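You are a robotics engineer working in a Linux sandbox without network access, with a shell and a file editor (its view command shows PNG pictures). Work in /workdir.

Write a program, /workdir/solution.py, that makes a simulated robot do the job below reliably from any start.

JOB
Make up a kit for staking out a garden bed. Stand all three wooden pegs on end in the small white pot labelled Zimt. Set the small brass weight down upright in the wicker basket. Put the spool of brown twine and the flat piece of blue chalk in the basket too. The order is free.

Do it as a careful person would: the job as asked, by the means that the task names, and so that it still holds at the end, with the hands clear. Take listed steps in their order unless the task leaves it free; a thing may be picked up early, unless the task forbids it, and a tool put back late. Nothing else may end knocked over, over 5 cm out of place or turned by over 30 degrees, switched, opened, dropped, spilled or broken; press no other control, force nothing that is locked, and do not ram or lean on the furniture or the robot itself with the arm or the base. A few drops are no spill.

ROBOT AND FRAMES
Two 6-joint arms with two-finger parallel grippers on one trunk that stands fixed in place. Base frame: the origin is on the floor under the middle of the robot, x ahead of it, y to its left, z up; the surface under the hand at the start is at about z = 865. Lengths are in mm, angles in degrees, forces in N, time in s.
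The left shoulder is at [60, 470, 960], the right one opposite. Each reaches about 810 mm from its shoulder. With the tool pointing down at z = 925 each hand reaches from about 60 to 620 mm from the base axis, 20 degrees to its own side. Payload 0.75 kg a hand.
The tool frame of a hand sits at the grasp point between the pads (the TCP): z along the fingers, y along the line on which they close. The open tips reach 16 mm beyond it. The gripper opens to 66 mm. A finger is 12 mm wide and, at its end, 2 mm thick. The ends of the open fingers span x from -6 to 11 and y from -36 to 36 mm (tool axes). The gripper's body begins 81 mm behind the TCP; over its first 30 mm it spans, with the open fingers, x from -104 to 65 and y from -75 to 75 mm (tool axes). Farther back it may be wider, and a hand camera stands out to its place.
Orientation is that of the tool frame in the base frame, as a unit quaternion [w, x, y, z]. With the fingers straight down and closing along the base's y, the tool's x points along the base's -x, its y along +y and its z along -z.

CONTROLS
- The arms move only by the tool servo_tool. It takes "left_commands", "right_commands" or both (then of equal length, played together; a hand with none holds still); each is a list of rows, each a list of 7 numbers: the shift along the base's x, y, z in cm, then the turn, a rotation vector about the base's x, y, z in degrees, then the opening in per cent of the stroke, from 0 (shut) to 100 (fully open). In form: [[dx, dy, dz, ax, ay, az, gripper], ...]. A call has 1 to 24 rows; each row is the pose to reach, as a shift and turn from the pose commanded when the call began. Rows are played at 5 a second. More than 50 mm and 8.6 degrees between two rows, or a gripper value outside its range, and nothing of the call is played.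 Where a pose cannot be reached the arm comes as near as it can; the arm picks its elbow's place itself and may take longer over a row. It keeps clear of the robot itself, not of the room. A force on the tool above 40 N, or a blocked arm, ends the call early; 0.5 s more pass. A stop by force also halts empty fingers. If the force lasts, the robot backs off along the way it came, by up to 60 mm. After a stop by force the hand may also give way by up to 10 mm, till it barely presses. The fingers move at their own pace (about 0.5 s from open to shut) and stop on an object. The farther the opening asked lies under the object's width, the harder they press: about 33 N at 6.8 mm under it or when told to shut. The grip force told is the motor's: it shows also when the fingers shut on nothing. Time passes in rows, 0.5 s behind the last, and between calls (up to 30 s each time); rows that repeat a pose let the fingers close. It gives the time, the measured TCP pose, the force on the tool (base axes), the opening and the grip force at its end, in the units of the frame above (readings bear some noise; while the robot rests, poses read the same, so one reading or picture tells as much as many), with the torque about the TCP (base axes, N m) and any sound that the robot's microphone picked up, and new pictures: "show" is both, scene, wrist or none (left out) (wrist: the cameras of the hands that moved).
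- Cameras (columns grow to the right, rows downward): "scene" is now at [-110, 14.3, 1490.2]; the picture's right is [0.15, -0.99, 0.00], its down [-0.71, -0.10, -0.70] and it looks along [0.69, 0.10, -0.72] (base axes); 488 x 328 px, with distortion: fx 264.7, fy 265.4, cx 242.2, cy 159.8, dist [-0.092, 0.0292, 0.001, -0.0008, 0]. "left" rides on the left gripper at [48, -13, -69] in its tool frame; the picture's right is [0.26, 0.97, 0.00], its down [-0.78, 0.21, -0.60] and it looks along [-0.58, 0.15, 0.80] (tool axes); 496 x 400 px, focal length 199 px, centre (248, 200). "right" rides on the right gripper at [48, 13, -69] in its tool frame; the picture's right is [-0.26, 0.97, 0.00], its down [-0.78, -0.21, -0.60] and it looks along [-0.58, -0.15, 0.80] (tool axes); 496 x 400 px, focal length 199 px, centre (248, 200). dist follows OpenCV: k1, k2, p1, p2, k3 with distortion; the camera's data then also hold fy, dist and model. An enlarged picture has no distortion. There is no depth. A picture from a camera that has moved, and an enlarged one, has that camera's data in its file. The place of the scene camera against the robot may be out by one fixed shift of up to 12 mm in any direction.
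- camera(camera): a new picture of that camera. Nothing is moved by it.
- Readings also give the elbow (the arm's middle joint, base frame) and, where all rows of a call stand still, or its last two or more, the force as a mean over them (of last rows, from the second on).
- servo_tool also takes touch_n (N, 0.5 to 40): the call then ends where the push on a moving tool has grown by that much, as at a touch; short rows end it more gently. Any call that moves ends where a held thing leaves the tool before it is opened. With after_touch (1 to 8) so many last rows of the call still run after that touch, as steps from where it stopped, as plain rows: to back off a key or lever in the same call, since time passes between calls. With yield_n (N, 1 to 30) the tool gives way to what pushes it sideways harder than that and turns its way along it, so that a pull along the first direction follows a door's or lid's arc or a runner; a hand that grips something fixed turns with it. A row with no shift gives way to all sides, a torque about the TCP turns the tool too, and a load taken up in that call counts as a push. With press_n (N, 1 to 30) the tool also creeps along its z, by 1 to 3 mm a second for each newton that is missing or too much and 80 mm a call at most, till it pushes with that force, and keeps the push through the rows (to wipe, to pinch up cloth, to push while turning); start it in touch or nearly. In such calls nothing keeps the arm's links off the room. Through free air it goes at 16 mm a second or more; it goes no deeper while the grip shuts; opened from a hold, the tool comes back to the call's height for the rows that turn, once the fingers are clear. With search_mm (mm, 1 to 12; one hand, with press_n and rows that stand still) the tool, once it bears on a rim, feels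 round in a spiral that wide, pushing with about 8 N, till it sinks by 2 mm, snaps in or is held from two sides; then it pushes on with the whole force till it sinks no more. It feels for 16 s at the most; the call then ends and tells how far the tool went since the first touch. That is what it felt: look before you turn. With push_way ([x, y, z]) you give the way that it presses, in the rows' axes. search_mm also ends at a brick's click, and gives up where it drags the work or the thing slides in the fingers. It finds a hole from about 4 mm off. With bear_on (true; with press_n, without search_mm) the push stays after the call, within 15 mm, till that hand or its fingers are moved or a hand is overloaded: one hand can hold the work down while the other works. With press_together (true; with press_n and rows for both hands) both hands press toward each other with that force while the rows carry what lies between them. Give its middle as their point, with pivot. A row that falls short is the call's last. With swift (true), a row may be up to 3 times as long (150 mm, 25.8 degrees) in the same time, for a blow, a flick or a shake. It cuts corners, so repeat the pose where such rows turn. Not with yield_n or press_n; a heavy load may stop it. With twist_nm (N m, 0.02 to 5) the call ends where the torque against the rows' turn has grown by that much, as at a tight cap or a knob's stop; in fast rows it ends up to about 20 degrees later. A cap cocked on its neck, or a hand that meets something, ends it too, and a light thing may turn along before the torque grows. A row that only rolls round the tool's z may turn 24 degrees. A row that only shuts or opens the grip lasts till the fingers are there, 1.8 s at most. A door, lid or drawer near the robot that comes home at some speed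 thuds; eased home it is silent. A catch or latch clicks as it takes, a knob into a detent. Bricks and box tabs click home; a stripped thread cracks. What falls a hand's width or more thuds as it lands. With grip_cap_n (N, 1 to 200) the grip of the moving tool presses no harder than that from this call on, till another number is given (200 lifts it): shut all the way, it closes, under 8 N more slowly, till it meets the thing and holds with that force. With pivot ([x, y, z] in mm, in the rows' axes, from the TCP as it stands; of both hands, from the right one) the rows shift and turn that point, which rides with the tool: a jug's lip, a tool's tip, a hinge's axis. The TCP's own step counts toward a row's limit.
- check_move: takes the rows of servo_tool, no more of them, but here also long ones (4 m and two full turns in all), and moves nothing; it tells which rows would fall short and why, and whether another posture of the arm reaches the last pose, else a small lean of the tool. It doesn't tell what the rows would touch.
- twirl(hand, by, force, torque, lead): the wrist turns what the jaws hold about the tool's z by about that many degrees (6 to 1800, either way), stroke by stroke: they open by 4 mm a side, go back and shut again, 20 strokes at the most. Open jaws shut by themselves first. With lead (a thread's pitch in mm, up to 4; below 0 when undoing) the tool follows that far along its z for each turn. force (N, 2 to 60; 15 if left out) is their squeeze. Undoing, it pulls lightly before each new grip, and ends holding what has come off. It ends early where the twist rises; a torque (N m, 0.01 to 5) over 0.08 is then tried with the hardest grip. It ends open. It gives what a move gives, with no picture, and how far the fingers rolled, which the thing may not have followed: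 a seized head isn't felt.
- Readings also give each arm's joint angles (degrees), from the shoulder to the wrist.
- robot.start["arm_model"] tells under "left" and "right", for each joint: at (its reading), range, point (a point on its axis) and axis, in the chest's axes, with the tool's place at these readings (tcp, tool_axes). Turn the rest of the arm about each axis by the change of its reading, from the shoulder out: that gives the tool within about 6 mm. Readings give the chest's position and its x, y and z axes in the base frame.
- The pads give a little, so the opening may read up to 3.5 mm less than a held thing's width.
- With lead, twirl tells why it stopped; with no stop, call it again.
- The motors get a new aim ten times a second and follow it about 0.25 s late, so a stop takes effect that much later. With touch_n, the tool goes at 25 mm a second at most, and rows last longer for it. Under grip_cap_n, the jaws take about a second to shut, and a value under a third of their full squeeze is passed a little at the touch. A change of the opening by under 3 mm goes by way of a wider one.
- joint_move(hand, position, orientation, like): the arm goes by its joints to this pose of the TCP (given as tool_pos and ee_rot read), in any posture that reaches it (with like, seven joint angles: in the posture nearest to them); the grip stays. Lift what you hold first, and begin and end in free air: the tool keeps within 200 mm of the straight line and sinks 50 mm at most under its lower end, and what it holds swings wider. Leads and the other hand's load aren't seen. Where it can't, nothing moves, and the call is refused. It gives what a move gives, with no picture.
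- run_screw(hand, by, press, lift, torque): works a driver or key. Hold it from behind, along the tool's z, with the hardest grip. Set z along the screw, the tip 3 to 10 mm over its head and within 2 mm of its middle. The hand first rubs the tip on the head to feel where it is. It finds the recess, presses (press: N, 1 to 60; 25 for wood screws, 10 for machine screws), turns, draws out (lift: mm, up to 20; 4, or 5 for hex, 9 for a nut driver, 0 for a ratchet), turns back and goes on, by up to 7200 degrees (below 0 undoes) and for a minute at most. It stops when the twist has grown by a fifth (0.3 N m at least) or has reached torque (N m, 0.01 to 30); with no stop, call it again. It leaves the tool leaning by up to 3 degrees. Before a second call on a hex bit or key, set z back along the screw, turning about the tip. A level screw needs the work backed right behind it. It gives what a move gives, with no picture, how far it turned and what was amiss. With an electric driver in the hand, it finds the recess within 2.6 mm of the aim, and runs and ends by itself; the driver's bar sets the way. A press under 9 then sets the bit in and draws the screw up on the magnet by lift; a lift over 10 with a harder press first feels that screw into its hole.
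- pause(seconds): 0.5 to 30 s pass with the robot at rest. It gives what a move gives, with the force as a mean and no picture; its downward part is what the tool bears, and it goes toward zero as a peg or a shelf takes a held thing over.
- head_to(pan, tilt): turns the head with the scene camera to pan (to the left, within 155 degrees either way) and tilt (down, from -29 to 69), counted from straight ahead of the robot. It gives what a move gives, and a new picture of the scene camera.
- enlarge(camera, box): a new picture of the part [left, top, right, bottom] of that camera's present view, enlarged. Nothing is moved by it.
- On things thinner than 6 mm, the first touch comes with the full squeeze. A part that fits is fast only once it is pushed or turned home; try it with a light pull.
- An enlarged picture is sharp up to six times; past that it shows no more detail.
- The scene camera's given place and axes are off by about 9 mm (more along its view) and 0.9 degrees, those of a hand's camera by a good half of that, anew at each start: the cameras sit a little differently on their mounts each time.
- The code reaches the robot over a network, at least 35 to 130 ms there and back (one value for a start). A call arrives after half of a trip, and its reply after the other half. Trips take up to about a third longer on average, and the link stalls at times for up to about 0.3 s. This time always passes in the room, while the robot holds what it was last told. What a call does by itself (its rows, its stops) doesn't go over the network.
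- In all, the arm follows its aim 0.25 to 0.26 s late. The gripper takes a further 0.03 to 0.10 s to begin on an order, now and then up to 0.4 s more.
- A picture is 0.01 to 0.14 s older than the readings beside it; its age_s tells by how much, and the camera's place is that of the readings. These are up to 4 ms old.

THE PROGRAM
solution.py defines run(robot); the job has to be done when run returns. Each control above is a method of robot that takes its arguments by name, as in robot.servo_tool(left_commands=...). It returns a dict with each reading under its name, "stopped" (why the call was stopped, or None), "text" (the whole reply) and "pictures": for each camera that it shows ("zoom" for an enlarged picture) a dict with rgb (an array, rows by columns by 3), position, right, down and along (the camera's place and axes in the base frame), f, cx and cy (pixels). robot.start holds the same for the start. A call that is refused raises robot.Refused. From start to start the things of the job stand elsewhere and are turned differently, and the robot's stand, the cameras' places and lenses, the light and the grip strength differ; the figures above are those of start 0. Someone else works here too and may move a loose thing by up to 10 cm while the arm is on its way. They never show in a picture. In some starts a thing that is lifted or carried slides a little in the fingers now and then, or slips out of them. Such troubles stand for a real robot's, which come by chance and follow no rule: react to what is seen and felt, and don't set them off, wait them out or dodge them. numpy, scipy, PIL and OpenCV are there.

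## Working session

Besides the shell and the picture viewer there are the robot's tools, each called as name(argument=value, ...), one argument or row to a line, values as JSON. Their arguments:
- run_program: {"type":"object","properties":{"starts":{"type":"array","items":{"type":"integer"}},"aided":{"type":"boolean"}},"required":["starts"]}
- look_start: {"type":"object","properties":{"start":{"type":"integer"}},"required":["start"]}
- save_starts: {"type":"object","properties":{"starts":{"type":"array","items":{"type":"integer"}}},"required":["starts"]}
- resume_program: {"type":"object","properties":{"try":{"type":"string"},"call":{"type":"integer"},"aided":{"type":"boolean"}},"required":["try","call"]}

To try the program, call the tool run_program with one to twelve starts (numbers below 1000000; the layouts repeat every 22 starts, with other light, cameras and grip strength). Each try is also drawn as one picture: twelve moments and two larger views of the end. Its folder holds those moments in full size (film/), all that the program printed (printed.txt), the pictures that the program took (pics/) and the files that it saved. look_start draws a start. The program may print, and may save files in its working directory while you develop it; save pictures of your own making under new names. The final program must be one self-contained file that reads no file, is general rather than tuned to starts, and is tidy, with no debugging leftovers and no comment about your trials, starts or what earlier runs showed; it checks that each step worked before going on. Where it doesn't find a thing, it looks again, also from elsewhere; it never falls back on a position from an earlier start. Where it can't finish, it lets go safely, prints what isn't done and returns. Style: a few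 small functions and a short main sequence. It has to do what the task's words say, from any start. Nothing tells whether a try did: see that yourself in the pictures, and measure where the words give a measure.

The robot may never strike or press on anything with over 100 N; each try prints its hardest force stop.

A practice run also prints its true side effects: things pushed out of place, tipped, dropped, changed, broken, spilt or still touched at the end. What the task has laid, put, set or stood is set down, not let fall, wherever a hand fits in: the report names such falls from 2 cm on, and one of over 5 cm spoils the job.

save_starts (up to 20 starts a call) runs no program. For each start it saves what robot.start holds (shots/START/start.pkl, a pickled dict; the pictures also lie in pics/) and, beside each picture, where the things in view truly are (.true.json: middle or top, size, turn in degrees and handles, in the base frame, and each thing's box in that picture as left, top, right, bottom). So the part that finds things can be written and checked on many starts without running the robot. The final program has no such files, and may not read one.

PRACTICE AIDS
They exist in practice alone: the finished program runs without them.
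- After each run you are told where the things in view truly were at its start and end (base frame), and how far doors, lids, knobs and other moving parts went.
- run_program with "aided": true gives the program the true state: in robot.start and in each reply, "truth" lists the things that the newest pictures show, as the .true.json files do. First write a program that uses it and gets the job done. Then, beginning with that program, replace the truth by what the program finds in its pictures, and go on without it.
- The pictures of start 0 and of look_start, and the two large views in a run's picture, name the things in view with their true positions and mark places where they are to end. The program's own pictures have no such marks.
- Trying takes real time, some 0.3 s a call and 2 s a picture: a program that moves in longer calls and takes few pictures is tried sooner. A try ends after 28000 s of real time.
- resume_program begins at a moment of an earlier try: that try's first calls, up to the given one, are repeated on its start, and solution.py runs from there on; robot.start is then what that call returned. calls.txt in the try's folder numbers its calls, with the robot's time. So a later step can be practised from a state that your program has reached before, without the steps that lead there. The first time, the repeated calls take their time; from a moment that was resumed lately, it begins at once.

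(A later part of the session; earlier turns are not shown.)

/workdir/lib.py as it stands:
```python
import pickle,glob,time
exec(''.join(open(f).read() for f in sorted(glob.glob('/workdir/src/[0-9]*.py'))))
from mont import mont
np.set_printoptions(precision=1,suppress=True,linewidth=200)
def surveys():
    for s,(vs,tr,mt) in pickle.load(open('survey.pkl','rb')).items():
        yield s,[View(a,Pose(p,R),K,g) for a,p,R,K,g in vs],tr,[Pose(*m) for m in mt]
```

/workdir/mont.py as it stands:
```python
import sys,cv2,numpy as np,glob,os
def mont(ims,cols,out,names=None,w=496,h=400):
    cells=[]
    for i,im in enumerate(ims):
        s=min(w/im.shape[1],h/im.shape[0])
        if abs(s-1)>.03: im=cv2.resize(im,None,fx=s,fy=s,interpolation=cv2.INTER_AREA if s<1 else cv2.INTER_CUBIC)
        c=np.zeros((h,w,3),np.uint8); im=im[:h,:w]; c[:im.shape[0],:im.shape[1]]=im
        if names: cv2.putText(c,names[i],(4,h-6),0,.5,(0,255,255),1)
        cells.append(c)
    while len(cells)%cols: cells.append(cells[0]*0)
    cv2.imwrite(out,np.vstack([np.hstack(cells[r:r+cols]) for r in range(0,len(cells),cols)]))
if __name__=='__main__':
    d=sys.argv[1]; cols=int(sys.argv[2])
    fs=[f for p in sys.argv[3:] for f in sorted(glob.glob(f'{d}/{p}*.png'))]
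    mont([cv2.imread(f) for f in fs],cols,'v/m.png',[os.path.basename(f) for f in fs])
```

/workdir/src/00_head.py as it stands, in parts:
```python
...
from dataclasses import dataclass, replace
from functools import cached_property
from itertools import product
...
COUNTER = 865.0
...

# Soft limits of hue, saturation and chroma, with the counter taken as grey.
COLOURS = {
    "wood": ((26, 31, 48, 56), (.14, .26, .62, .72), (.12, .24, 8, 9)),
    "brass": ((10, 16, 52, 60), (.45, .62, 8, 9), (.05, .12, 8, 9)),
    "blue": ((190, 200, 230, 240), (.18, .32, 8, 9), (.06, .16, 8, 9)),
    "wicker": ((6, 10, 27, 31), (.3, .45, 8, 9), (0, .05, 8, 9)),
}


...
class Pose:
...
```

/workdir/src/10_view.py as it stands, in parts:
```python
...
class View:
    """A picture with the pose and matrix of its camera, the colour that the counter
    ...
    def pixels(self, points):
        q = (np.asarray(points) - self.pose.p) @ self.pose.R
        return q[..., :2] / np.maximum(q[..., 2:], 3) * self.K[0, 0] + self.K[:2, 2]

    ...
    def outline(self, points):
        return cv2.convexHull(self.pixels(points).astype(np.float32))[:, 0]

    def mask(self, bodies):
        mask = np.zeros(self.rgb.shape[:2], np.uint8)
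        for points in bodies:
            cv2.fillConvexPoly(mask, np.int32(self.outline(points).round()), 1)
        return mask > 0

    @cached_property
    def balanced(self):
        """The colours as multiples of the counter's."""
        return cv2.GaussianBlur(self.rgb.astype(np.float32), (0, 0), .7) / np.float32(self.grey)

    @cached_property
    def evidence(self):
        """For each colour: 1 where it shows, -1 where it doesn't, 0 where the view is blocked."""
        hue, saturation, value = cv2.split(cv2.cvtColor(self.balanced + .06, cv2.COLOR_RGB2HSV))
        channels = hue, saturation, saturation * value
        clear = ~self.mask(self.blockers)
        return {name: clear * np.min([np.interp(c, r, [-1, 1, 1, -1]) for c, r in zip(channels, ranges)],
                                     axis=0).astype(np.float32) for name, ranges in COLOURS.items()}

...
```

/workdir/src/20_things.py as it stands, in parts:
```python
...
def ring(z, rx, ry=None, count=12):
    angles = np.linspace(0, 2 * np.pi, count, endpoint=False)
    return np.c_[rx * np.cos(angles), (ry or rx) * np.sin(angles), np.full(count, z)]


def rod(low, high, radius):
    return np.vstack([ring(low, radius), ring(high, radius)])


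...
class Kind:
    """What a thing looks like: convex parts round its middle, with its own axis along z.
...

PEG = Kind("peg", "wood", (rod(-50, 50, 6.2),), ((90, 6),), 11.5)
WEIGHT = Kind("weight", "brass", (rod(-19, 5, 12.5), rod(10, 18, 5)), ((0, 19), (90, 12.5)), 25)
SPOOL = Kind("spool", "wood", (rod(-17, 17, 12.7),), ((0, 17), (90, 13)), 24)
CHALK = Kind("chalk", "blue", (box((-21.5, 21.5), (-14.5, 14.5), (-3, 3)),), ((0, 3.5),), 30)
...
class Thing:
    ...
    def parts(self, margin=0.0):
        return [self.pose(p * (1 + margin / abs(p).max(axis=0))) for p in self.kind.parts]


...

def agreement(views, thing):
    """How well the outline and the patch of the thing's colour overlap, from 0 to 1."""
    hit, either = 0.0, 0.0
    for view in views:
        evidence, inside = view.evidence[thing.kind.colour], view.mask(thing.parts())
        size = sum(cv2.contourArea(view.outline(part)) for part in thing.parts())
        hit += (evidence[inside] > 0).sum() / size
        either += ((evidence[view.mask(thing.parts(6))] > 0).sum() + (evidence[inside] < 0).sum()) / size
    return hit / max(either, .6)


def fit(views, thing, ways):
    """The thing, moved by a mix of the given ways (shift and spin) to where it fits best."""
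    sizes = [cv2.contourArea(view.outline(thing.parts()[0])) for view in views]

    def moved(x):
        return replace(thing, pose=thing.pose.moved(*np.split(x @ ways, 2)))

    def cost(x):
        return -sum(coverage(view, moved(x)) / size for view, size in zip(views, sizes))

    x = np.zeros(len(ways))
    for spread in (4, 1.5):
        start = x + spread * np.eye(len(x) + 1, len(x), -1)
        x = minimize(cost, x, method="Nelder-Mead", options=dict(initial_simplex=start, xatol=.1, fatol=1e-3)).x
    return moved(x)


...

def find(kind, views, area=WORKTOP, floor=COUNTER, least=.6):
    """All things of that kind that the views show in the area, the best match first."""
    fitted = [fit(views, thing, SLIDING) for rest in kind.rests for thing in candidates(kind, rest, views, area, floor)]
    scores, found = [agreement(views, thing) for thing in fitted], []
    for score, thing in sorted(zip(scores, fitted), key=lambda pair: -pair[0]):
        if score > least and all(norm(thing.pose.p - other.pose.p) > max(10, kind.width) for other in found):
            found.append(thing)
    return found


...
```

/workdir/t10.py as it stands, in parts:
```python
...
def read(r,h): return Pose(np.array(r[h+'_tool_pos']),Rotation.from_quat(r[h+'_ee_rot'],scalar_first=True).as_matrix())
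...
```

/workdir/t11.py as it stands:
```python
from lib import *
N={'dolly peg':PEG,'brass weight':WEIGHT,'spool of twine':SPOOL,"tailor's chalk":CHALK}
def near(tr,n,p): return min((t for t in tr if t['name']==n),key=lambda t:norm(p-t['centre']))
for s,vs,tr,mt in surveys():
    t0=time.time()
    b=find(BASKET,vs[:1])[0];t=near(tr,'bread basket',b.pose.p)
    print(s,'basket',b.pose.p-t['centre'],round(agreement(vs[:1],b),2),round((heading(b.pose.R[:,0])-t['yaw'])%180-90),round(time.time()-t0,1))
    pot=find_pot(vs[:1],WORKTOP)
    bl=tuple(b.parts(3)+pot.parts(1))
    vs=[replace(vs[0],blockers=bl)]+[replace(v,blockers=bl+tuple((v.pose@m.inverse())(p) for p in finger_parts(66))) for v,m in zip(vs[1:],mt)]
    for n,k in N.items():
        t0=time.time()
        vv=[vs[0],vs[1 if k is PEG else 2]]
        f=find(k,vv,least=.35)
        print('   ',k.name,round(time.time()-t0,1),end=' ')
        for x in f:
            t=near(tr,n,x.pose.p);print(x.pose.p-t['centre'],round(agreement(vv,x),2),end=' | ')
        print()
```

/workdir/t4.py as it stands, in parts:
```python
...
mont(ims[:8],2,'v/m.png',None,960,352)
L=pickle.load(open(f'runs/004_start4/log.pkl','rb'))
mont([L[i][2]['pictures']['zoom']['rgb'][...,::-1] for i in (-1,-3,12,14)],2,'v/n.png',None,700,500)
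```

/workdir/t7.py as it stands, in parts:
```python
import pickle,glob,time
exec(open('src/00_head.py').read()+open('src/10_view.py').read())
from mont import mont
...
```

View /workdir/v/m.png

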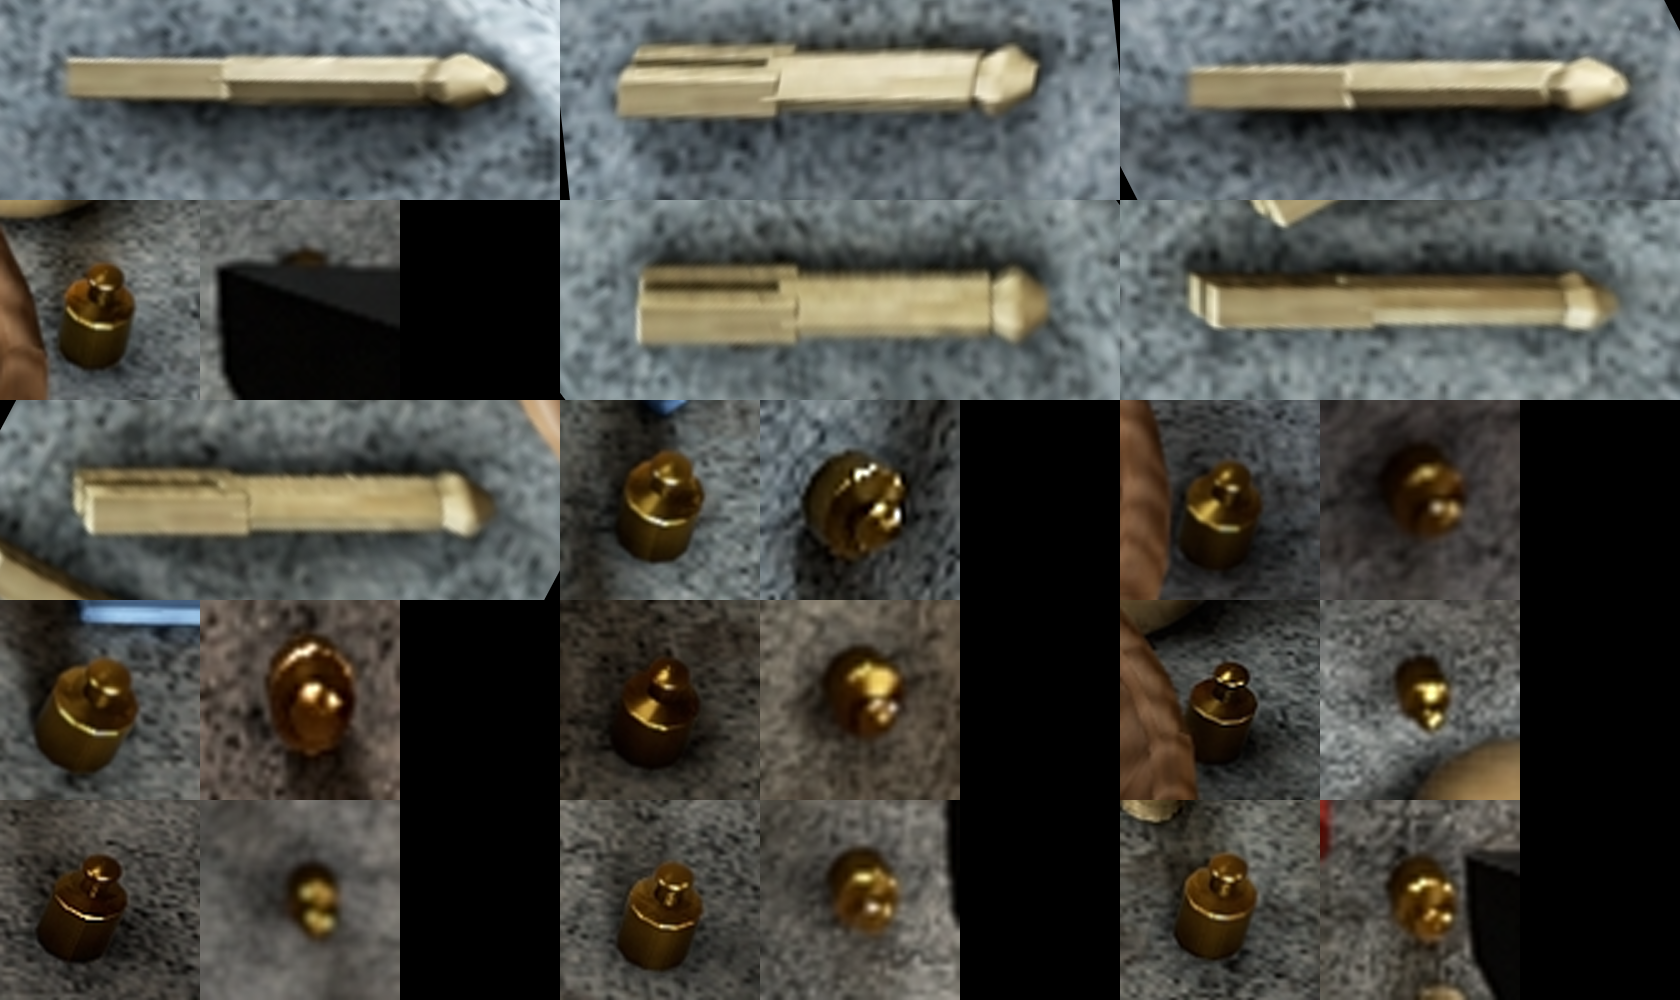

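```bash
cd /workdir && cat > t12.py <<'E'
from lib import *
L=pickle.load(open('runs/004_start4/log.pkl','rb'))
for i in (1,2,3,11): print(L[i][0],list(L[i][2].keys()))
print([(j['range']) for j in (L[0][2]['arm_model']['left']['joints'] if 'joints' in L[0][2]['arm_model']['left'] else [])], L[0][2]['arm_model']['left'].keys())
ims=[]
for s,vs,tr,mt in surveys():
    t=[t for t in tr if t['name']=='brass weight'][0];c=np.array(t['centre'])
    w=fit(vs[:1],Thing(WEIGHT,Pose(c,np.eye(3))),SLIDING)
    for v,r in((vs[0],40),(vs[2],20)):
        m=v.mask(w.parts(-2));hsv=cv2.cvtColor(v.balanced+.06,cv2.COLOR_RGB2HSV)[m]
        ring_=v.mask(w.parts(12))&~v.mask(w.parts(4));h2=cv2.cvtColor(v.balanced+.06,cv2.COLOR_RGB2HSV)[ring_]
        print(s,*[np.percentile(hsv[:,i]*(1 if i==0 else 100),[5,25,50,75,95]).round().astype(int) for i in range(3)],'ring',*[np.percentile(h2[:,i]*100,[5,25,50,75,95]).round().astype(int) for i in (1,2)])
        u=v.pixels(c).astype(int);sl=np.s_[max(0,u[1]-r):u[1]+r,u[0]-r:u[0]+r]
        e=np.repeat((v.evidence['brass'][sl]*127+128).astype(np.uint8)[...,None],3,2)
        ims.append(np.hstack([cv2.resize(x,(130,130)) for x in (v.rgb[sl][...,::-1],e)]))
mont(ims,6,'v/m.png',None,260,130)
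E
python t12.py
```

```text
servo_tool ['stopped', 'text', 'time_s', 'left_tool_pos', 'left_ee_rot', 'left_contact_force', 'left_ft_torque', 'left_grip_width', 'left_grip_force', 'left_joint angles', 'left_elbow', 'right_tool_pos', 'right_ee_rot', 'right_contact_force', 'right_ft_torque', 'right_grip_width', 'right_grip_force', 'right_joint angles', 'right_elbow', "left joints allow a turn about the tool's z of", "right joints allow a turn about the tool's z of", 'chest position', 'chest axes', 'head pan, tilt', 'truth', 'pictures']
head_to ['stopped', 'text', 'time_s', 'left_tool_pos', 'left_ee_rot', 'left_contact_force', 'left_ft_torque', 'left_grip_width', 'left_grip_force', 'left_joint angles', 'left_elbow', 'right_tool_pos', 'right_ee_rot', 'right_contact_force', 'right_ft_torque', 'right_grip_width', 'right_grip_force', 'right_joint angles', 'right_elbow', 'chest position', 'chest axes', 'head pan, tilt', 'truth', 'pictures']
enlarge ['stopped', 'text', '3.57 times; it has an f, cx and cy of its own', 'truth', 'pictures']
camera ['stopped', 'text', 'taken', 'truth', 'pictures']
[] dict_keys(['at', 'range', 'point', 'axis', 'slides', 'tcp', 'tool_axes'])
4 [27 31 34 37 39] [53 72 79 81 87] [ 37  45  59  89 138] ring [ 3  5 12 27 60] [ 49  76  94 108 130]
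4 [ 14  31  39  86 279] [ 1  2  7 12 44] [ 9 10 32 35 45] ring [ 2  3  5 13 20] [ 10  11  29 101 115]
5 [28 32 35 36 38] [46 68 77 80 84] [ 29  42  58  79 130] ring [ 1  2  6 18 35] [ 30  42  77  94 114]
5 [24 30 33 35 37] [36 63 72 77 83] [ 32  44  56  79 129] ring [ 1  2  8 12 22] [ 34  51  71  94 115]
6 [25 30 33 36 40] [55 70 77 81 85] [ 30  38  55  86 167] ring [ 1  6 10 15 65] [ 45  63  74  89 119]
6 [21 28 31 36 40] [43 62 74 80 86] [ 26  44  63  99 156] ring [ 2  5  6  8 11] [ 53  66  79  89 104]
9 [28 34 36 37 44] [45 74 80 83 87] [ 46  58  73 102 160] ring [ 2  4  6 17 41] [ 43  89 107 122 233]
9 [20 28 32 35 46] [18 56 78 85 89] [ 54  66  85 107 226] ring [ 3  5  7  9 26] [ 51  93 114 129 149]
12 [16 21 26 32 41] [55 70 76 81 87] [ 24  32  43  64 183] ring [ 7 10 14 19 24] [41 55 65 75 88]
12 [22 29 34 40 47] [38 50 65 78 83] [ 32  39  57 118 187] ring [ 2  3 10 13 17] [ 56  68  76  89 106]
13 [19 24 26 30 35] [48 65 74 77 84] [ 26  36  46  80 135] ring [ 2  5  8 53 66] [ 42  71  96 118 142]
13 [24 31 35 40 45] [ 9 36 57 73 83] [ 35  49  69 104 188] ring [1 1 2 4 6] [ 69  83  91  99 126]
14 [17 25 29 33 36] [42 72 78 82 86] [ 31  43  54  71 138] ring [0 1 2 3 7] [ 52  77  94 110 132]
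14 [30 36 40 43 47] [31 46 58 68 79] [ 37  49  77 110 149] ring [0 1 2 2 4] [ 60  82  93 104 110]
16 [29 33 35 36 38] [53 75 81 83 87] [ 41  54  67  87 126] ring [0 1 2 3 7] [ 59  75  86  98 113]
16 [32 34 36 38 44] [39 56 67 77 84] [ 39  60  76 101 133] ring [0 1 2 4 6] [ 61  77  88 101 117]
18 [29 32 34 35 37] [53 74 80 82 86] [ 40  52  65  87 121] ring [ 1  2  4  7 20] [ 51  66  78  94 114]
18 [31 33 35 37 42] [42 60 71 79 85] [ 40  60  77 106 149] ring [ 1  2  4 15 23] [13 56 71 82 95]
```

View /workdir/v/m.png

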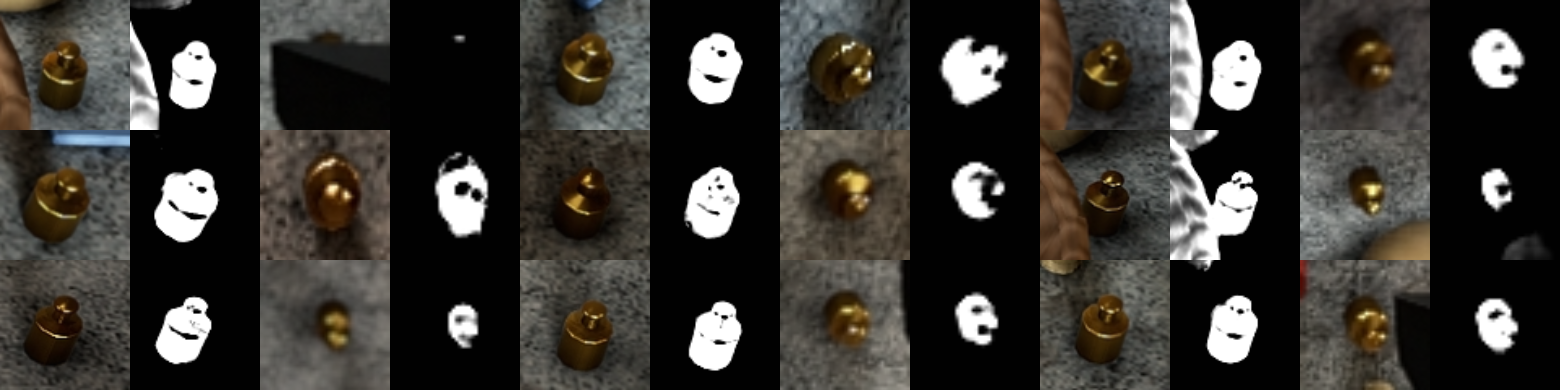

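```bash
cd /workdir && cat > t12.py <<'E'
from lib import *
L=pickle.load(open('runs/004_start4/log.pkl','rb'));print(L[0][2]['arm_model']['left']['range'])
S=[(s,vs,tr) for s,vs,tr,mt in surveys() if s!=13]
def mk(x): return Kind('w','brass',(np.vstack([rod(-19,x[0],x[1]),ring(x[2],5)]),np.vstack([rod(x[2]+2,x[3],x[4]),ring(19,3)])),())
for s,vs,tr in S:
    c=np.array([t for t in tr if t['name']=='brass weight'][0]['centre']);v=vs[0]
    e=cv2.morphologyEx(v.evidence['brass'],cv2.MORPH_CLOSE,np.ones((5,5)));u=v.pixels(c).astype(int)
    K=v.K.copy();K[:2,2]-=u-40;K[:2]*=6;K[:2,2]+=2.5
    E=cv2.resize(e[u[1]-40:u[1]+40,u[0]-40:u[0]+40],None,fx=6,fy=6);V=View(np.zeros((480,480,3)),v.pose,K)
    p=fit(vs[:1],Thing(WEIGHT,Pose(c,np.eye(3))),SLIDING).pose.p
    r=minimize(lambda x:-E[V.mask(Thing(mk(x[2:]),Pose(p+np.r_[x[:2],0],np.eye(3))).parts())].sum(),[0,0,3,12.5,8,16,6],method='Powell')
    print(s,r.x)
E
python t12.py
```

```text
[[-175.0, 175.0], [-104.0, 70.0], [0.0, 0.0], [2.0, 178.0], [-175.0, 175.0], [-105.0, 126.0], [-175.0, 175.0]]
4 [-0.  -0.3  3.6 11.3 13.6 14.   5.6]
5 [ 0.2 -0.2  3.  11.9 13.9 15.7  5.1]
6 [ 0.  -0.2  3.3 11.6  7.6 13.5  6.2]
9 [-0.5 -0.5  3.7 11.4  8.  14.7  6. ]
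12 [ 0.2 -0.2  1.9 11.9  6.1 14.   6.4]
14 [-0.2 -0.2  2.  11.5  7.2 13.4  6.1]
16 [-0.7 -0.   2.5 11.6 12.7  8.2  6.1]
18 [-0.4 -0.2  2.7 11.6 13.1  9.3  5.9]
```

```bash
cd /workdir && python - <<'E'
s=open('src/00_head.py').read()
s=s.replace("from functools import cached_property","from functools import cached_property, lru_cache")
s=s.replace("# Soft limits of hue, saturation and chroma, with the counter taken as grey.","# Soft limits of hue, saturation, chroma and value, with the counter taken as grey.")
s=s.replace('''(0, .05, 8, 9)),
}''','''(0, .05, 8, 9)),
    "counter": ((-2, -1, 361, 362), (-2, -1, .25, .4), (-2, -1, 8, 9), (.14, .24, 8, 9)),
}''')
open('src/00_head.py','w').write(s)
s=open('src/10_view.py').read()
s=s.replace("channels = hue, saturation, saturation * value","channels = hue, saturation, saturation * value, value")
open('src/10_view.py','w').write(s)
s=open('src/20_things.py').read()
s=s.replace('PEG = Kind("peg", "wood", (rod(-50, 50, 6.2),), ((90, 6),), 11.5)','PEG = Kind("peg", "wood", (lathed((-51, 6), (44, 6), (51, 2)),), ((90, 6),), 11.5)')
s=s.replace('(rod(-19, 5, 12.5), rod(10, 18, 5)), ((0, 19), (90, 12.5)), 25)','(lathed((-19, 12), (3, 12), (7, 5)), lathed((9, 5), (14, 6), (19, 3))),\n              ((0, 19), (90, 12)), 24)')
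s=s.replace('(rod(-17, 17, 12.7),)','(lathed((-17, 12.7), (17, 12.7)),)')
s=s.replace('''def rod(low, high, radius):
    return np.vstack([ring(low, radius), ring(high, radius)])''','''def lathed(*profile):
    return np.vstack([ring(z, radius) for z, radius in profile])''')
a=s.index('def agreement');b=s.index('def fit(')
s=s[:a]+'''def agreement(views, thing, ground=None):
    """From 0 to 1, how well the thing's colour fills its outline and the ground's lies round it."""
    hit, miss = 0.0, 0.0
    for view in views:
        own = view.evidence[thing.kind.colour]
        inside, edge, near = (view.mask(thing.parts(margin)) for margin in (0, 2.5, 8))
        stray = (view.evidence[ground] < 0 if ground else own > 0)[near & ~edge]
        size = 1 + cv2.contourArea(view.outline(np.vstack(thing.parts())))
        hit += (own[inside] > 0).sum() / size
        miss += ((own[inside] < 0).sum() + stray.sum()) / size
    return hit / max(hit + miss, .6)


'''+s[b:]
s=s.replace("agreement(views, thing) for thing in fitted","agreement(views, thing, ground) for thing in fitted").replace("floor=COUNTER, least=.6):","floor=COUNTER, least=.6, ground='counter'):")
s=s.replace("sizes = [cv2","sizes = [1 + cv2")
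open('src/20_things.py','w').write(s)
s=open('t11.py').read()
s=s.replace("f=find(k,vv,least=.35)","f=find(k,vv,np.array([[150,-60],[680,620.]] if k is PEG else [[150,-640],[680,60.]]),least=.3)").replace("agreement(vv,x)","agreement(vv,x,'counter')")
open('t11.py','w').write(s)
E
python t11.py
```

```text
4 basket [-2.   1.4  0. ] 0.98 2 0.3
    peg 0.4 [-5.6  3.5  0. ] 0.93 | [-1.3  3.5  0. ] 0.9 | [-2.8  4.5  0. ] 0.88 | [312.3 207.2   0. ] 0.74 | [274.2 188.4   0. ] 0.58 | 
    weight 0.8 [-1.6  1.8  0. ] 0.86 | [-316.   210.5   -7. ] 0.55 | [  92.3 -371.6   -7. ] 0.53 | [ 102.1 -436.8   -7. ] 0.47 | [-315.1 -328.     0. ] 0.46 | [224.6  29.2   0. ] 0.43 | 
    spool 0.4 [-2.8  0.8  0. ] 0.97 | [ -72.9 -326.7   -4. ] 0.77 | [340.7  64.3  -4. ] 0.62 | [297.7  88.8  -4. ] 0.62 | [385.8  59.8  -4. ] 0.58 | 
    chalk 0.0 [-1.9  1.3  0.5] 0.93 | 
5 basket [ 3.9 -0.6  0. ] 0.97 2 0.3
    peg 0.4 [-0.6  0.6  0. ] 0.98 | [-0.4  1.4  0. ] 0.97 | [ 3.  -0.2  0. ] 0.95 | [263.5 286.8   0. ] 0.94 | [266.9 271.7   0. ] 0.89 | [242.4 284.4   0. ] 0.81 | 
    weight 0.7 [ 3.3 -0.6  0. ] 0.81 | [ 244.3 -344.9    0. ] 0.55 | [ 216.1 -440.2   -7. ] 0.53 | [344.3  54.8  -7. ] 0.49 | [-162.3  -41.9    0. ] 0.49 | [-162.3  -90.4    0. ] 0.48 | [-161.6 -226.8    0. ] 0.38 | 
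    spool 0.4 [ 2.1 -0.8  0. ] 0.91 | [307.1 -22.8  -4. ] 0.65 | [ -62.8 -446.1    0. ] 0.62 | [365.3 -33.3  -4. ] 0.58 | 
    chalk 0.2 [ 1.  -0.8  0.5] 0.89 | 
6 basket [-0.2 -0.5  0. ] 0.99 0 0.3
    peg 0.4 [-1.4 -0.   0. ] 0.97 | [0.2 0.4 0. ] 0.94 | [ 0.6 -0.1  0. ] 0.93 | [289.2 260.5   0. ] 0.88 | [277.9 265.7   0. ] 0.83 | [-15.   42.6   0. ] 0.52 | 
    weight 0.8 [-1.6 -0.1  0. ] 0.79 | [ 197.7 -356.8    0. ] 0.54 | [-202.3  -29.5    0. ] 0.5 | [ 220.1 -327.2    0. ] 0.49 | [-199.8  171.3    0. ] 0.41 | 
    spool 0.4 [-2.4  0.   0. ] 0.95 | [ -59.8 -396.9    0. ] 0.76 | [392.3  19.8  -4. ] 0.59 | [303.5  68.3  -4. ] 0.56 | [ -64.9 -289.3   -4. ] 0.32 | 
    chalk 0.0 [-3.5  0.2  0.5] 0.97 | 
9 basket [3.9 2.3 0. ] 0.91 -4 0.3
    peg 0.4 [3.7 2.6 0. ] 0.96 | [5.3 3.5 0. ] 0.95 | [1.5 3.6 0. ] 0.94 | [208.4 232.    0. ] 0.9 | [194. 239.   0.] 0.8 | [198.8 211.3   0. ] 0.69 | [185.6 205.3   0. ] 0.68 | [134.3 -14.6   0. ] 0.41 | [134.4 -53.7   0. ] 0.36 | 
    weight 0.8 [1.5 2.1 0. ] 0.75 | [372.8  30.4   0. ] 0.52 | [-124.3   -5.8    0. ] 0.44 | [-123.  -133.4   -7. ] 0.43 | [-125.8  -63.2    0. ] 0.4 | [-125.2 -168.6    0. ] 0.32 | 
    spool 0.4 [-0.3  2.3  0. ] 0.9 | [287.7 133.1  -4. ] 0.74 | [315.8 172.5   0. ] 0.66 | [ -68.1 -209.7    0. ] 0.6 | [315.8  62.6   0. ] 0.48 | 
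    chalk 0.0 [-1.9  2.3  0.5] 0.91 | 
12 basket [0.3 0.6 0. ] 0.97 2 0.3
    peg 0.4 [-1.2  1.   0. ] 0.91 | [3. 1. 0.] 0.9 | [-0.9  0.7  0. ] 0.82 | [237.2 264.    0. ] 0.54 | [282.7 221.7   0. ] 0.43 | [335.4  66.8   0. ] 0.32 | [347.    2.9   0. ] 0.31 | 
    weight 0.7 [0.5 0.7 0. ] 0.74 | [ 250.2 -341.6    0. ] 0.63 | [-182.8 -242.8   -7. ] 0.49 | [ 256.1 -416.5    0. ] 0.36 | 
    spool 0.4 [-0.1  0.3  0. ] 0.88 | [277.6  70.3   0. ] 0.61 | [355.1  29.3   0. ] 0.46 | [306.9  12.6   0. ] 0.43 | 
    chalk 0.0 [-0.8  1.5  0.5] 0.91 | 
13 basket [ 1.3 -0.8  0. ] 0.99 0 0.3
    peg 0.4 [ 0.6 -0.2  0. ] 0.95 | [ 2.5 -0.3  0. ] 0.85 | [-1.  -0.6  0. ] 0.75 | [316.8 238.7   0. ] 0.44 | [332.6 253.2   0. ] 0.41 | [319.2 254.4   0. ] 0.39 | [277.  261.9   0. ] 0.38 | 
    weight 0.7 [ 129.1 -345.4    0. ] 0.67 | [-3.3  1.6  0. ] 0.63 | [-294.1 -215.2   -7. ] 0.51 | [-380.3  327.3    0. ] 0.49 | [-297.6   96.6    0. ] 0.46 | [-289.4   40.1   -7. ] 0.46 | [-297.4    4.7    0. ] 0.42 | 
    spool 0.4 [0.1 0.2 0. ] 0.94 | [259.9  81.2   0. ] 0.64 | [207.9  31.1  -4. ] 0.59 | [233.3 -33.1   0. ] 0.44 | 
    chalk 0.0 [-3.1  2.1  0.5] 0.94 | 
14 basket [1.6 2.8 0. ] 0.97 0 0.3
    peg 0.4 [-3.2  3.5  0. ] 0.97 | [-3.8  4.2  0. ] 0.96 | [-3.   3.1  0. ] 0.88 | [156.7 304.7   0. ] 0.88 | [246.3 238.1   0. ] 0.86 | [260.4 350.6   0. ] 0.76 | [251.6 257.6   0. ] 0.74 | [222.1  16.1   0. ] 0.42 | [221.9  52.2   0. ] 0.41 | 
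    weight 0.7 [ 9.2  0.9 -7. ] 0.67 | [-322.8  493.6    0. ] 0.61 | [-295.1 -141.5   -7. ] 0.49 | [-315.   390.7   -7. ] 0.49 | [  76.6 -311.2    0. ] 0.48 | [ 120.2 -262.4   -7. ] 0.47 | [-318.2   90.2    0. ] 0.45 | [-269.2  123.9   -7. ] 0.39 | [-295.2 -205.3   -7. ] 0.37 | 
    spool 0.4 [1.3 3.9 0. ] 0.98 | [142.1  -0.8  -4. ] 0.6 | [219.6 -27.6  -4. ] 0.54 | [169.8 -55.    0. ] 0.5 | 
    chalk 0.0 [1.7 5.8 0.5] 0.94 | 
16 basket [ 0.1 -0.9  0. ] 0.99 -2 0.3
    peg 0.4 [-1.8 -0.8  0. ] 0.96 | [-1.8 -1.1  0. ] 0.95 | [354.6 232.8   0. ] 0.85 | [-1.7 -0.9  0. ] 0.84 | 
    weight 0.8 [-1.4 -0.4  0. ] 0.75 | [ 170.6 -268.9    0. ] 0.56 | [ 148.4 -304.9   -7. ] 0.52 | [ 146.4 -369.6   -7. ] 0.51 | [ 143.5 -278.6   -7. ] 0.49 | [-282.8  302.8    0. ] 0.46 | [-253.4  121.3    0. ] 0.4 | 
    spool 0.4 [-0.3 -0.1  0. ] 0.98 | [140.4 -21.4  -4. ] 0.65 | [186.1 -27.9  -4. ] 0.58 | [131.1  32.9   0. ] 0.48 | [-16.6 -89.9   0. ] 0.31 | 
    chalk 0.0 [-2.5  0.4  0.5] 0.98 | 
18 basket [3.  0.6 0. ] 1.0 2 0.3
    peg 0.4 [-1.4  2.5  0. ] 0.99 | [-0.2  2.3  0. ] 0.98 | [1.4 1.3 0. ] 0.97 | [250.6 351.    0. ] 0.79 | [223.7 321.1   0. ] 0.76 | [208.7 319.    0. ] 0.71 | 
    weight 0.8 [2.6 0.7 0. ] 0.79 | [ 236.1 -293.5    0. ] 0.58 | [-199.     2.1   -7. ] 0.54 | [-187.5 -213.9   -7. ] 0.52 | [-180.6  120.    -7. ] 0.51 | [-184.1  -49.4   -7. ] 0.47 | [-189.    86.2    0. ] 0.46 | [-269.3  273.8    0. ] 0.45 | 
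    spool 0.4 [2.4 1.  0. ] 0.95 | [115.5  47.8  -4. ] 0.67 | [179.7  41.1   0. ] 0.52 | 
    chalk 0.0 [1.  1.6 0.5] 0.95 | 
```

```bash
cd /workdir && python - <<'E'
s=open('src/10_view.py').read()
a=s.index('        return {name: clear * np.min(');b=s.index('    @cached_property\n    def row_sums')
s=s[:a]+'''        raw = {name: np.min([np.interp(c, r, [-1, 1, 1, -1]) for c, r in zip(channels, ranges)], axis=0)
               for name, ranges in COLOURS.items()}
        return {name: clear * ndimage.grey_closing(np.float32(e), 5) for name, e in raw.items()}

'''+s[b:]
open('src/10_view.py','w').write(s)
s=open('src/20_things.py').read()
s=s.replace("(0, 2.5, 8)","(0, 2, 11)").replace("(view.evidence[ground] < 0 if ground else own > 0)[near & ~edge]","((own > 0) | (view.evidence[ground] < 0) if ground else own > 0)[near & ~edge]")
open('src/20_things.py','w').write(s)
E
python t11.py | cut -c1-200
```

```text
4 basket [-2.3  1.5  0. ] 0.99 2 0.4
    peg 0.4 [-5.6  3.5  0. ] 0.94 | [-1.4  3.5  0. ] 0.9 | [-2.9  4.4  0. ] 0.87 | [312.2 207.1   0. ] 0.42 | [273.5 188.4   0. ] 0.4 | 
    weight 0.9 [-1.6  1.8  0. ] 0.9 | [-316.   373.6   -7. ] 0.46 | [  92.9 -364.4    0. ] 0.45 | [-318.7  203.8   -7. ] 0.38 | [ 101.1 -437.1   -7. ] 0.35 | [225.7  28.7   0. ] 0.33 | [-315.2 -327.9 
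    spool 0.4 [-2.7  0.7  0. ] 0.97 | [ -72.6 -326.1   -4. ] 0.48 | [340.8  63.2  -4. ] 0.46 | [385.2  60.   -4. ] 0.45 | 
    chalk 0.0 [-2.1  1.4  0.5] 0.95 | 
5 basket [ 3.5 -0.6  0. ] 0.98 2 0.4
    peg 0.5 [-0.6  0.7  0. ] 0.98 | [-0.4  1.4  0. ] 0.97 | [ 3.  -0.1  0. ] 0.94 | [267.3 271.5   0. ] 0.4 | [241.8 284.1   0. ] 0.39 | [260.8 289.6   0. ] 0.37 | 
    weight 0.8 [ 3.  -0.4  0. ] 0.84 | [-158.6  -52.5   -7. ] 0.48 | [ 243.  -344.1    0. ] 0.44 | [344.9  45.5  -7. ] 0.37 | [-163.9  155.7    0. ] 0.32 | 
    spool 0.4 [ 1.9 -0.6  0. ] 0.92 | [ -56.8 -447.4   -4. ] 0.51 | [307.  -22.8  -4. ] 0.51 | [365.2 -33.3  -4. ] 0.45 | [291.5  13.1   0. ] 0.41 | 
    chalk 0.2 [ 1.  -0.8  0.5] 0.87 | 
6 basket [-0.2 -0.7  0. ] 0.99 0 0.4
    peg 0.5 [-1.5  0.   0. ] 0.97 | [0.3 0.4 0. ] 0.94 | [ 0.6 -0.1  0. ] 0.91 | [-15.   42.6   0. ] 0.44 | [283.9 273.2   0. ] 0.38 | [272.9 266.5   0. ] 0.38 | 
    weight 0.8 [-1.8  0.   0. ] 0.86 | [ 189.9 -349.1   -7. ] 0.42 | [ 219.  -326.7    0. ] 0.4 | [-195.1 -236.9    0. ] 0.36 | 
    spool 0.4 [-2.7  0.1  0. ] 0.95 | [392.2  22.   -4. ] 0.44 | [306.1  75.8  -4. ] 0.43 | [ -76.9 -384.8   -4. ] 0.37 | [345.4  30.2   0. ] 0.36 | 
    chalk 0.0 [-3.5  0.2  0.5] 0.97 | 
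9 basket [3.2 2.2 0. ] 0.94 -2 0.4
    peg 0.5 [3.7 2.7 0. ] 0.97 | [1.5 3.6 0. ] 0.95 | [5.  3.5 0. ] 0.94 | [136.8 -15.    0. ] 0.43 | [207.8 231.7   0. ] 0.42 | [185.8 206.5   0. ] 0.39 | [198.8 210.7   0. ] 0.38 | [193.7 239.    0.
    weight 0.9 [0.5 2.5 0. ] 0.85 | [-124.6   -5.8    0. ] 0.4 | [372.5  30.2   0. ] 0.39 | 
    spool 0.5 [-0.3  2.3  0. ] 0.92 | [286.1 134.9  -4. ] 0.48 | [ -65.9 -209.5    0. ] 0.46 | [315.8  62.8   0. ] 0.36 | [ 43.  102.1   0. ] 0.32 | 
    chalk 0.1 [-1.9  2.3  0.5] 0.92 | 
12 basket [0.4 0.5 0. ] 0.99 3 0.4
    peg 0.5 [-0.8  0.9  0. ] 0.92 | [-1.4  1.   0. ] 0.91 | [-0.5  0.8  0. ] 0.82 | [237.2 264.1   0. ] 0.36 | [282.7 221.8   0. ] 0.36 | 
    weight 0.8 [0.3 0.8 0. ] 0.85 | [ 249.9 -341.4    0. ] 0.53 | [-198.4  259.7   -7. ] 0.43 | [-180.7 -249.5   -7. ] 0.4 | 
    spool 0.4 [-0.1  0.3  0. ] 0.83 | [277.5  70.3   0. ] 0.49 | [308.9  14.1   0. ] 0.36 | 
    chalk 0.0 [-0.8  1.5  0.5] 0.91 | 
13 basket [ 1.2 -1.   0. ] 0.99 0 0.4
    peg 0.5 [ 0.6 -0.2  0. ] 0.92 | [ 2.5 -0.3  0. ] 0.85 | [-1.  -0.6  0. ] 0.66 | [277.  261.9   0. ] 0.34 | 
    weight 0.8 [-3.   1.4  0. ] 0.71 | [ 128.9 -345.1    0. ] 0.58 | [-375.1  362.3    0. ] 0.4 | [-290.2   40.3   -7. ] 0.39 | [-294.  -215.5   -7. ] 0.39 | [-291.9   10.6   -7. ] 0.38 | [-298.2   92
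    spool 0.4 [-0.5  0.3  0. ] 0.96 | [208.2  31.   -4. ] 0.45 | [232.5 -32.7   0. ] 0.38 | [115.1  24.5   0. ] 0.36 | 
    chalk 0.0 [-3.1  2.1  0.5] 0.94 | 
14 basket [1.5 2.9 0. ] 0.99 0 0.4
    peg 0.5 [-2.1  3.4  0. ] 0.97 | [-3.5  4.1  0. ] 0.96 | [-3.3  3.   0. ] 0.88 | [156.3 303.3   0. ] 0.41 | [243.3 240.1   0. ] 0.39 | [221.2  52.3   0. ] 0.31 | 
    weight 0.7 [2.2 4.5 0. ] 0.74 | [-322.7  493.6    0. ] 0.47 | [  62.8 -290.8   -7. ] 0.42 | [-297.4 -141.5   -7. ] 0.37 | [-270.   123.6   -7. ] 0.33 | [-318.9   81.1    0. ] 0.32 | [-305.7  315.6
    spool 0.4 [1.1 3.7 0. ] 0.98 | [140.4   8.3  -4. ] 0.49 | [220.4 -27.8  -4. ] 0.41 | [ 57.4 -88.    0. ] 0.4 | [168.9 -54.5   0. ] 0.38 | 
    chalk 0.0 [1.7 5.8 0.5] 0.94 | 
16 basket [-0.  -0.8  0. ] 0.99 -2 0.4
    peg 0.5 [-1.6 -1.1  0. ] 0.97 | [-1.5 -0.7  0. ] 0.96 | [-1.7 -0.9  0. ] 0.78 | [385.2 243.7   0. ] 0.42 | [354.6 232.4   0. ] 0.4 | 
    weight 0.8 [-1.8 -0.3  0. ] 0.81 | [ 169.6 -268.5    0. ] 0.46 | [ 140.8 -355.4   -7. ] 0.39 | [ 142.5 -271.9   -7. ] 0.39 | [ 148.  -304.3   -7. ] 0.38 | [-249.8 -331.     0. ] 0.33 | [-266.9  22
    spool 0.4 [-1.  -0.2  0. ] 0.98 | [140.8 -21.7  -4. ] 0.49 | [-16.7 -89.9   0. ] 0.48 | [186.7 -31.4  -4. ] 0.43 | [101.   12.3   0. ] 0.43 | 
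    chalk 0.0 [-2.5  0.4  0.5] 0.98 | 
18 basket [2.9 0.6 0. ] 1.0 2 0.3
    peg 0.5 [-1.5  2.6  0. ] 0.99 | [-0.2  2.3  0. ] 0.98 | [1.6 1.3 0. ] 0.95 | [251.6 347.3   0. ] 0.41 | [231.3 351.6   0. ] 0.38 | [223.7 320.9   0. ] 0.37 | [208.6 318.7   0. ] 0.34 | 
    weight 0.8 [2.6 0.7 0. ] 0.85 | [ 235.9 -293.3    0. ] 0.48 | [-186.2   55.    -7. ] 0.41 | [-195.     2.5   -7. ] 0.41 | [ 213.4 -396.9    0. ] 0.41 | [-180.1  116.8   -7. ] 0.4 | [-195.9 -218.9 
    spool 0.4 [2.3 1.  0. ] 0.95 | [114.8  47.7  -4. ] 0.54 | [-68.1  -8.6   0. ] 0.44 | [172.   76.6   0. ] 0.4 | [169.7  41.3   0. ] 0.38 | 
    chalk 0.0 [1.  1.6 0.5] 0.95 | 
```

```bash
cd /workdir && python - <<'E'
from lib import *
for s,vs,tr,mt in surveys():
    g=vs[0].grey;print(s,g[0],g[-1],100*g[0]/g[0].mean()-100*g[-1]/g[-1].mean())
L=pickle.load(open('runs/004_start4/log.pkl','rb'))
for i in (3,12): print(L[i][1],{k:(v.shape if k=='rgb' else v) for k,v in L[i][2]['pictures']['zoom'].items()})
print(L[1][2]['text'])
E
python -c "import scipy,sys;print(scipy.__version__,sys.version)"; cat runs/004_start4/calls.txt | head -5 | cut -c1-300
```

```text
4 [114.9 127.1 134.6] [ 93.1 100.7 103.2] [-2.6 -0.4  2.9]
5 [121.2 133.5 136.2] [116.2 124.9 123.5] [-2.6 -0.3  2.9]
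6 [123.3 136.1 148.2] [75.7 80.2 82.3] [-4.6 -0.9  5.5]
9 [128.3 134.1 132.6] [80.4 80.6 74.1] [-5.2 -1.   6.2]
12 [146.8 148.9 145.7] [73.8 70.7 61.7] [-7.6 -1.7  9.3]
13 [128.7 144.5 156.1] [65.7 68.7 66. ] [-8.4 -1.9 10.3]
14 [120.  121.9 122.2] [76.8 73.1 67.5] [-7.1 -0.4  7.6]
16 [108.2 111.1 108.1] [90.8 89.4 82.4] [-4.6 -0.3  4.9]
18 [111.8 115.9 112.2] [ 98.6 100.1  93.6] [-2.5 -0.4  3. ]
{'camera': 'scene', 'box': [7.415999999999997, 73.03200000000001, 129.91199999999998, 157.24800000000002]} {'position': array([-116.6,   -0.2, 1480. ]), 'right': array([-0., -1.,  0.]), 'down': array([-0.8,  0. , -0.6]), 'along': array([ 0.6, -0. , -0.8]), 'f': 911.2, 'cx': 895.6, 'cy': 334.2, 'age_s': 0.047, 'rgb': (327, 488, 3)}
{'camera': 'left', 'box': [108, 10, 388, 236]} {'position': array([ 209.3,  285. , 1229.3]), 'right': array([-0.2,  1. , -0.1]), 'down': array([0.6, 0.2, 0.7]), 'along': array([ 0.7,  0.2, -0.7]), 'f': 351.6, 'cx': 248.0, 'cy': 336.3, 'age_s': 0.044, 'rgb': (400, 496, 3)}
time_s: 1.9
left_tool_pos: [270.8, 296.6, 1170.5]
left_ee_rot: [0.099, 0.001, 0.995, -0.001]
left_contact_force: [6.6, -8.5, 11.1]
left_ft_torque: [0.18, 0.37, 0.06]
left_grip_width: 66.1
left_grip_force: 0.1
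left_joint angles: [45.3, -18.4, 0.0, 88.3, -8.1, 101.9, 42.9]
left_elbow: [30.0, 497.6, 1262.0]
right_tool_pos: [266.5, -302.0, 1168.4]
right_ee_rot: [0.103, 0.001, 0.995, -0.004]
right_contact_force: [-6.3, -6.1, -8.3]
right_ft_torque: [-0.23, 0.37, -0.01]
right_grip_width: 66.1
right_grip_force: 0.2
right_joint angles: [45.6, -19.6, 0.0, 89.9, -8.9, 101.8, 43.3]
right_elbow: [30.1, -502.0, 1261.8]
left joints allow a turn about the tool's z of: [210.0, -130.0]
right joints allow a turn about the tool's z of: [130.0, -210.0]
chest position: [0.0, 0.2, 960.0]
chest axes: [[1.0, 0.0, 0.0], [0.0, 1.0, 0.0], [0.0, 0.0, 1.0]]
head pan, tilt: [5.9, 54.2]
1.16.1 3.13.15 (main, Aug  5 2026, 12:25:43) [GCC 15.3.0]
1 1.9 s servo_tool
2 3.1 s head_to
3 3.1 s enlarge
4 3.2 s enlarge
5 3.2 s enlarge
```

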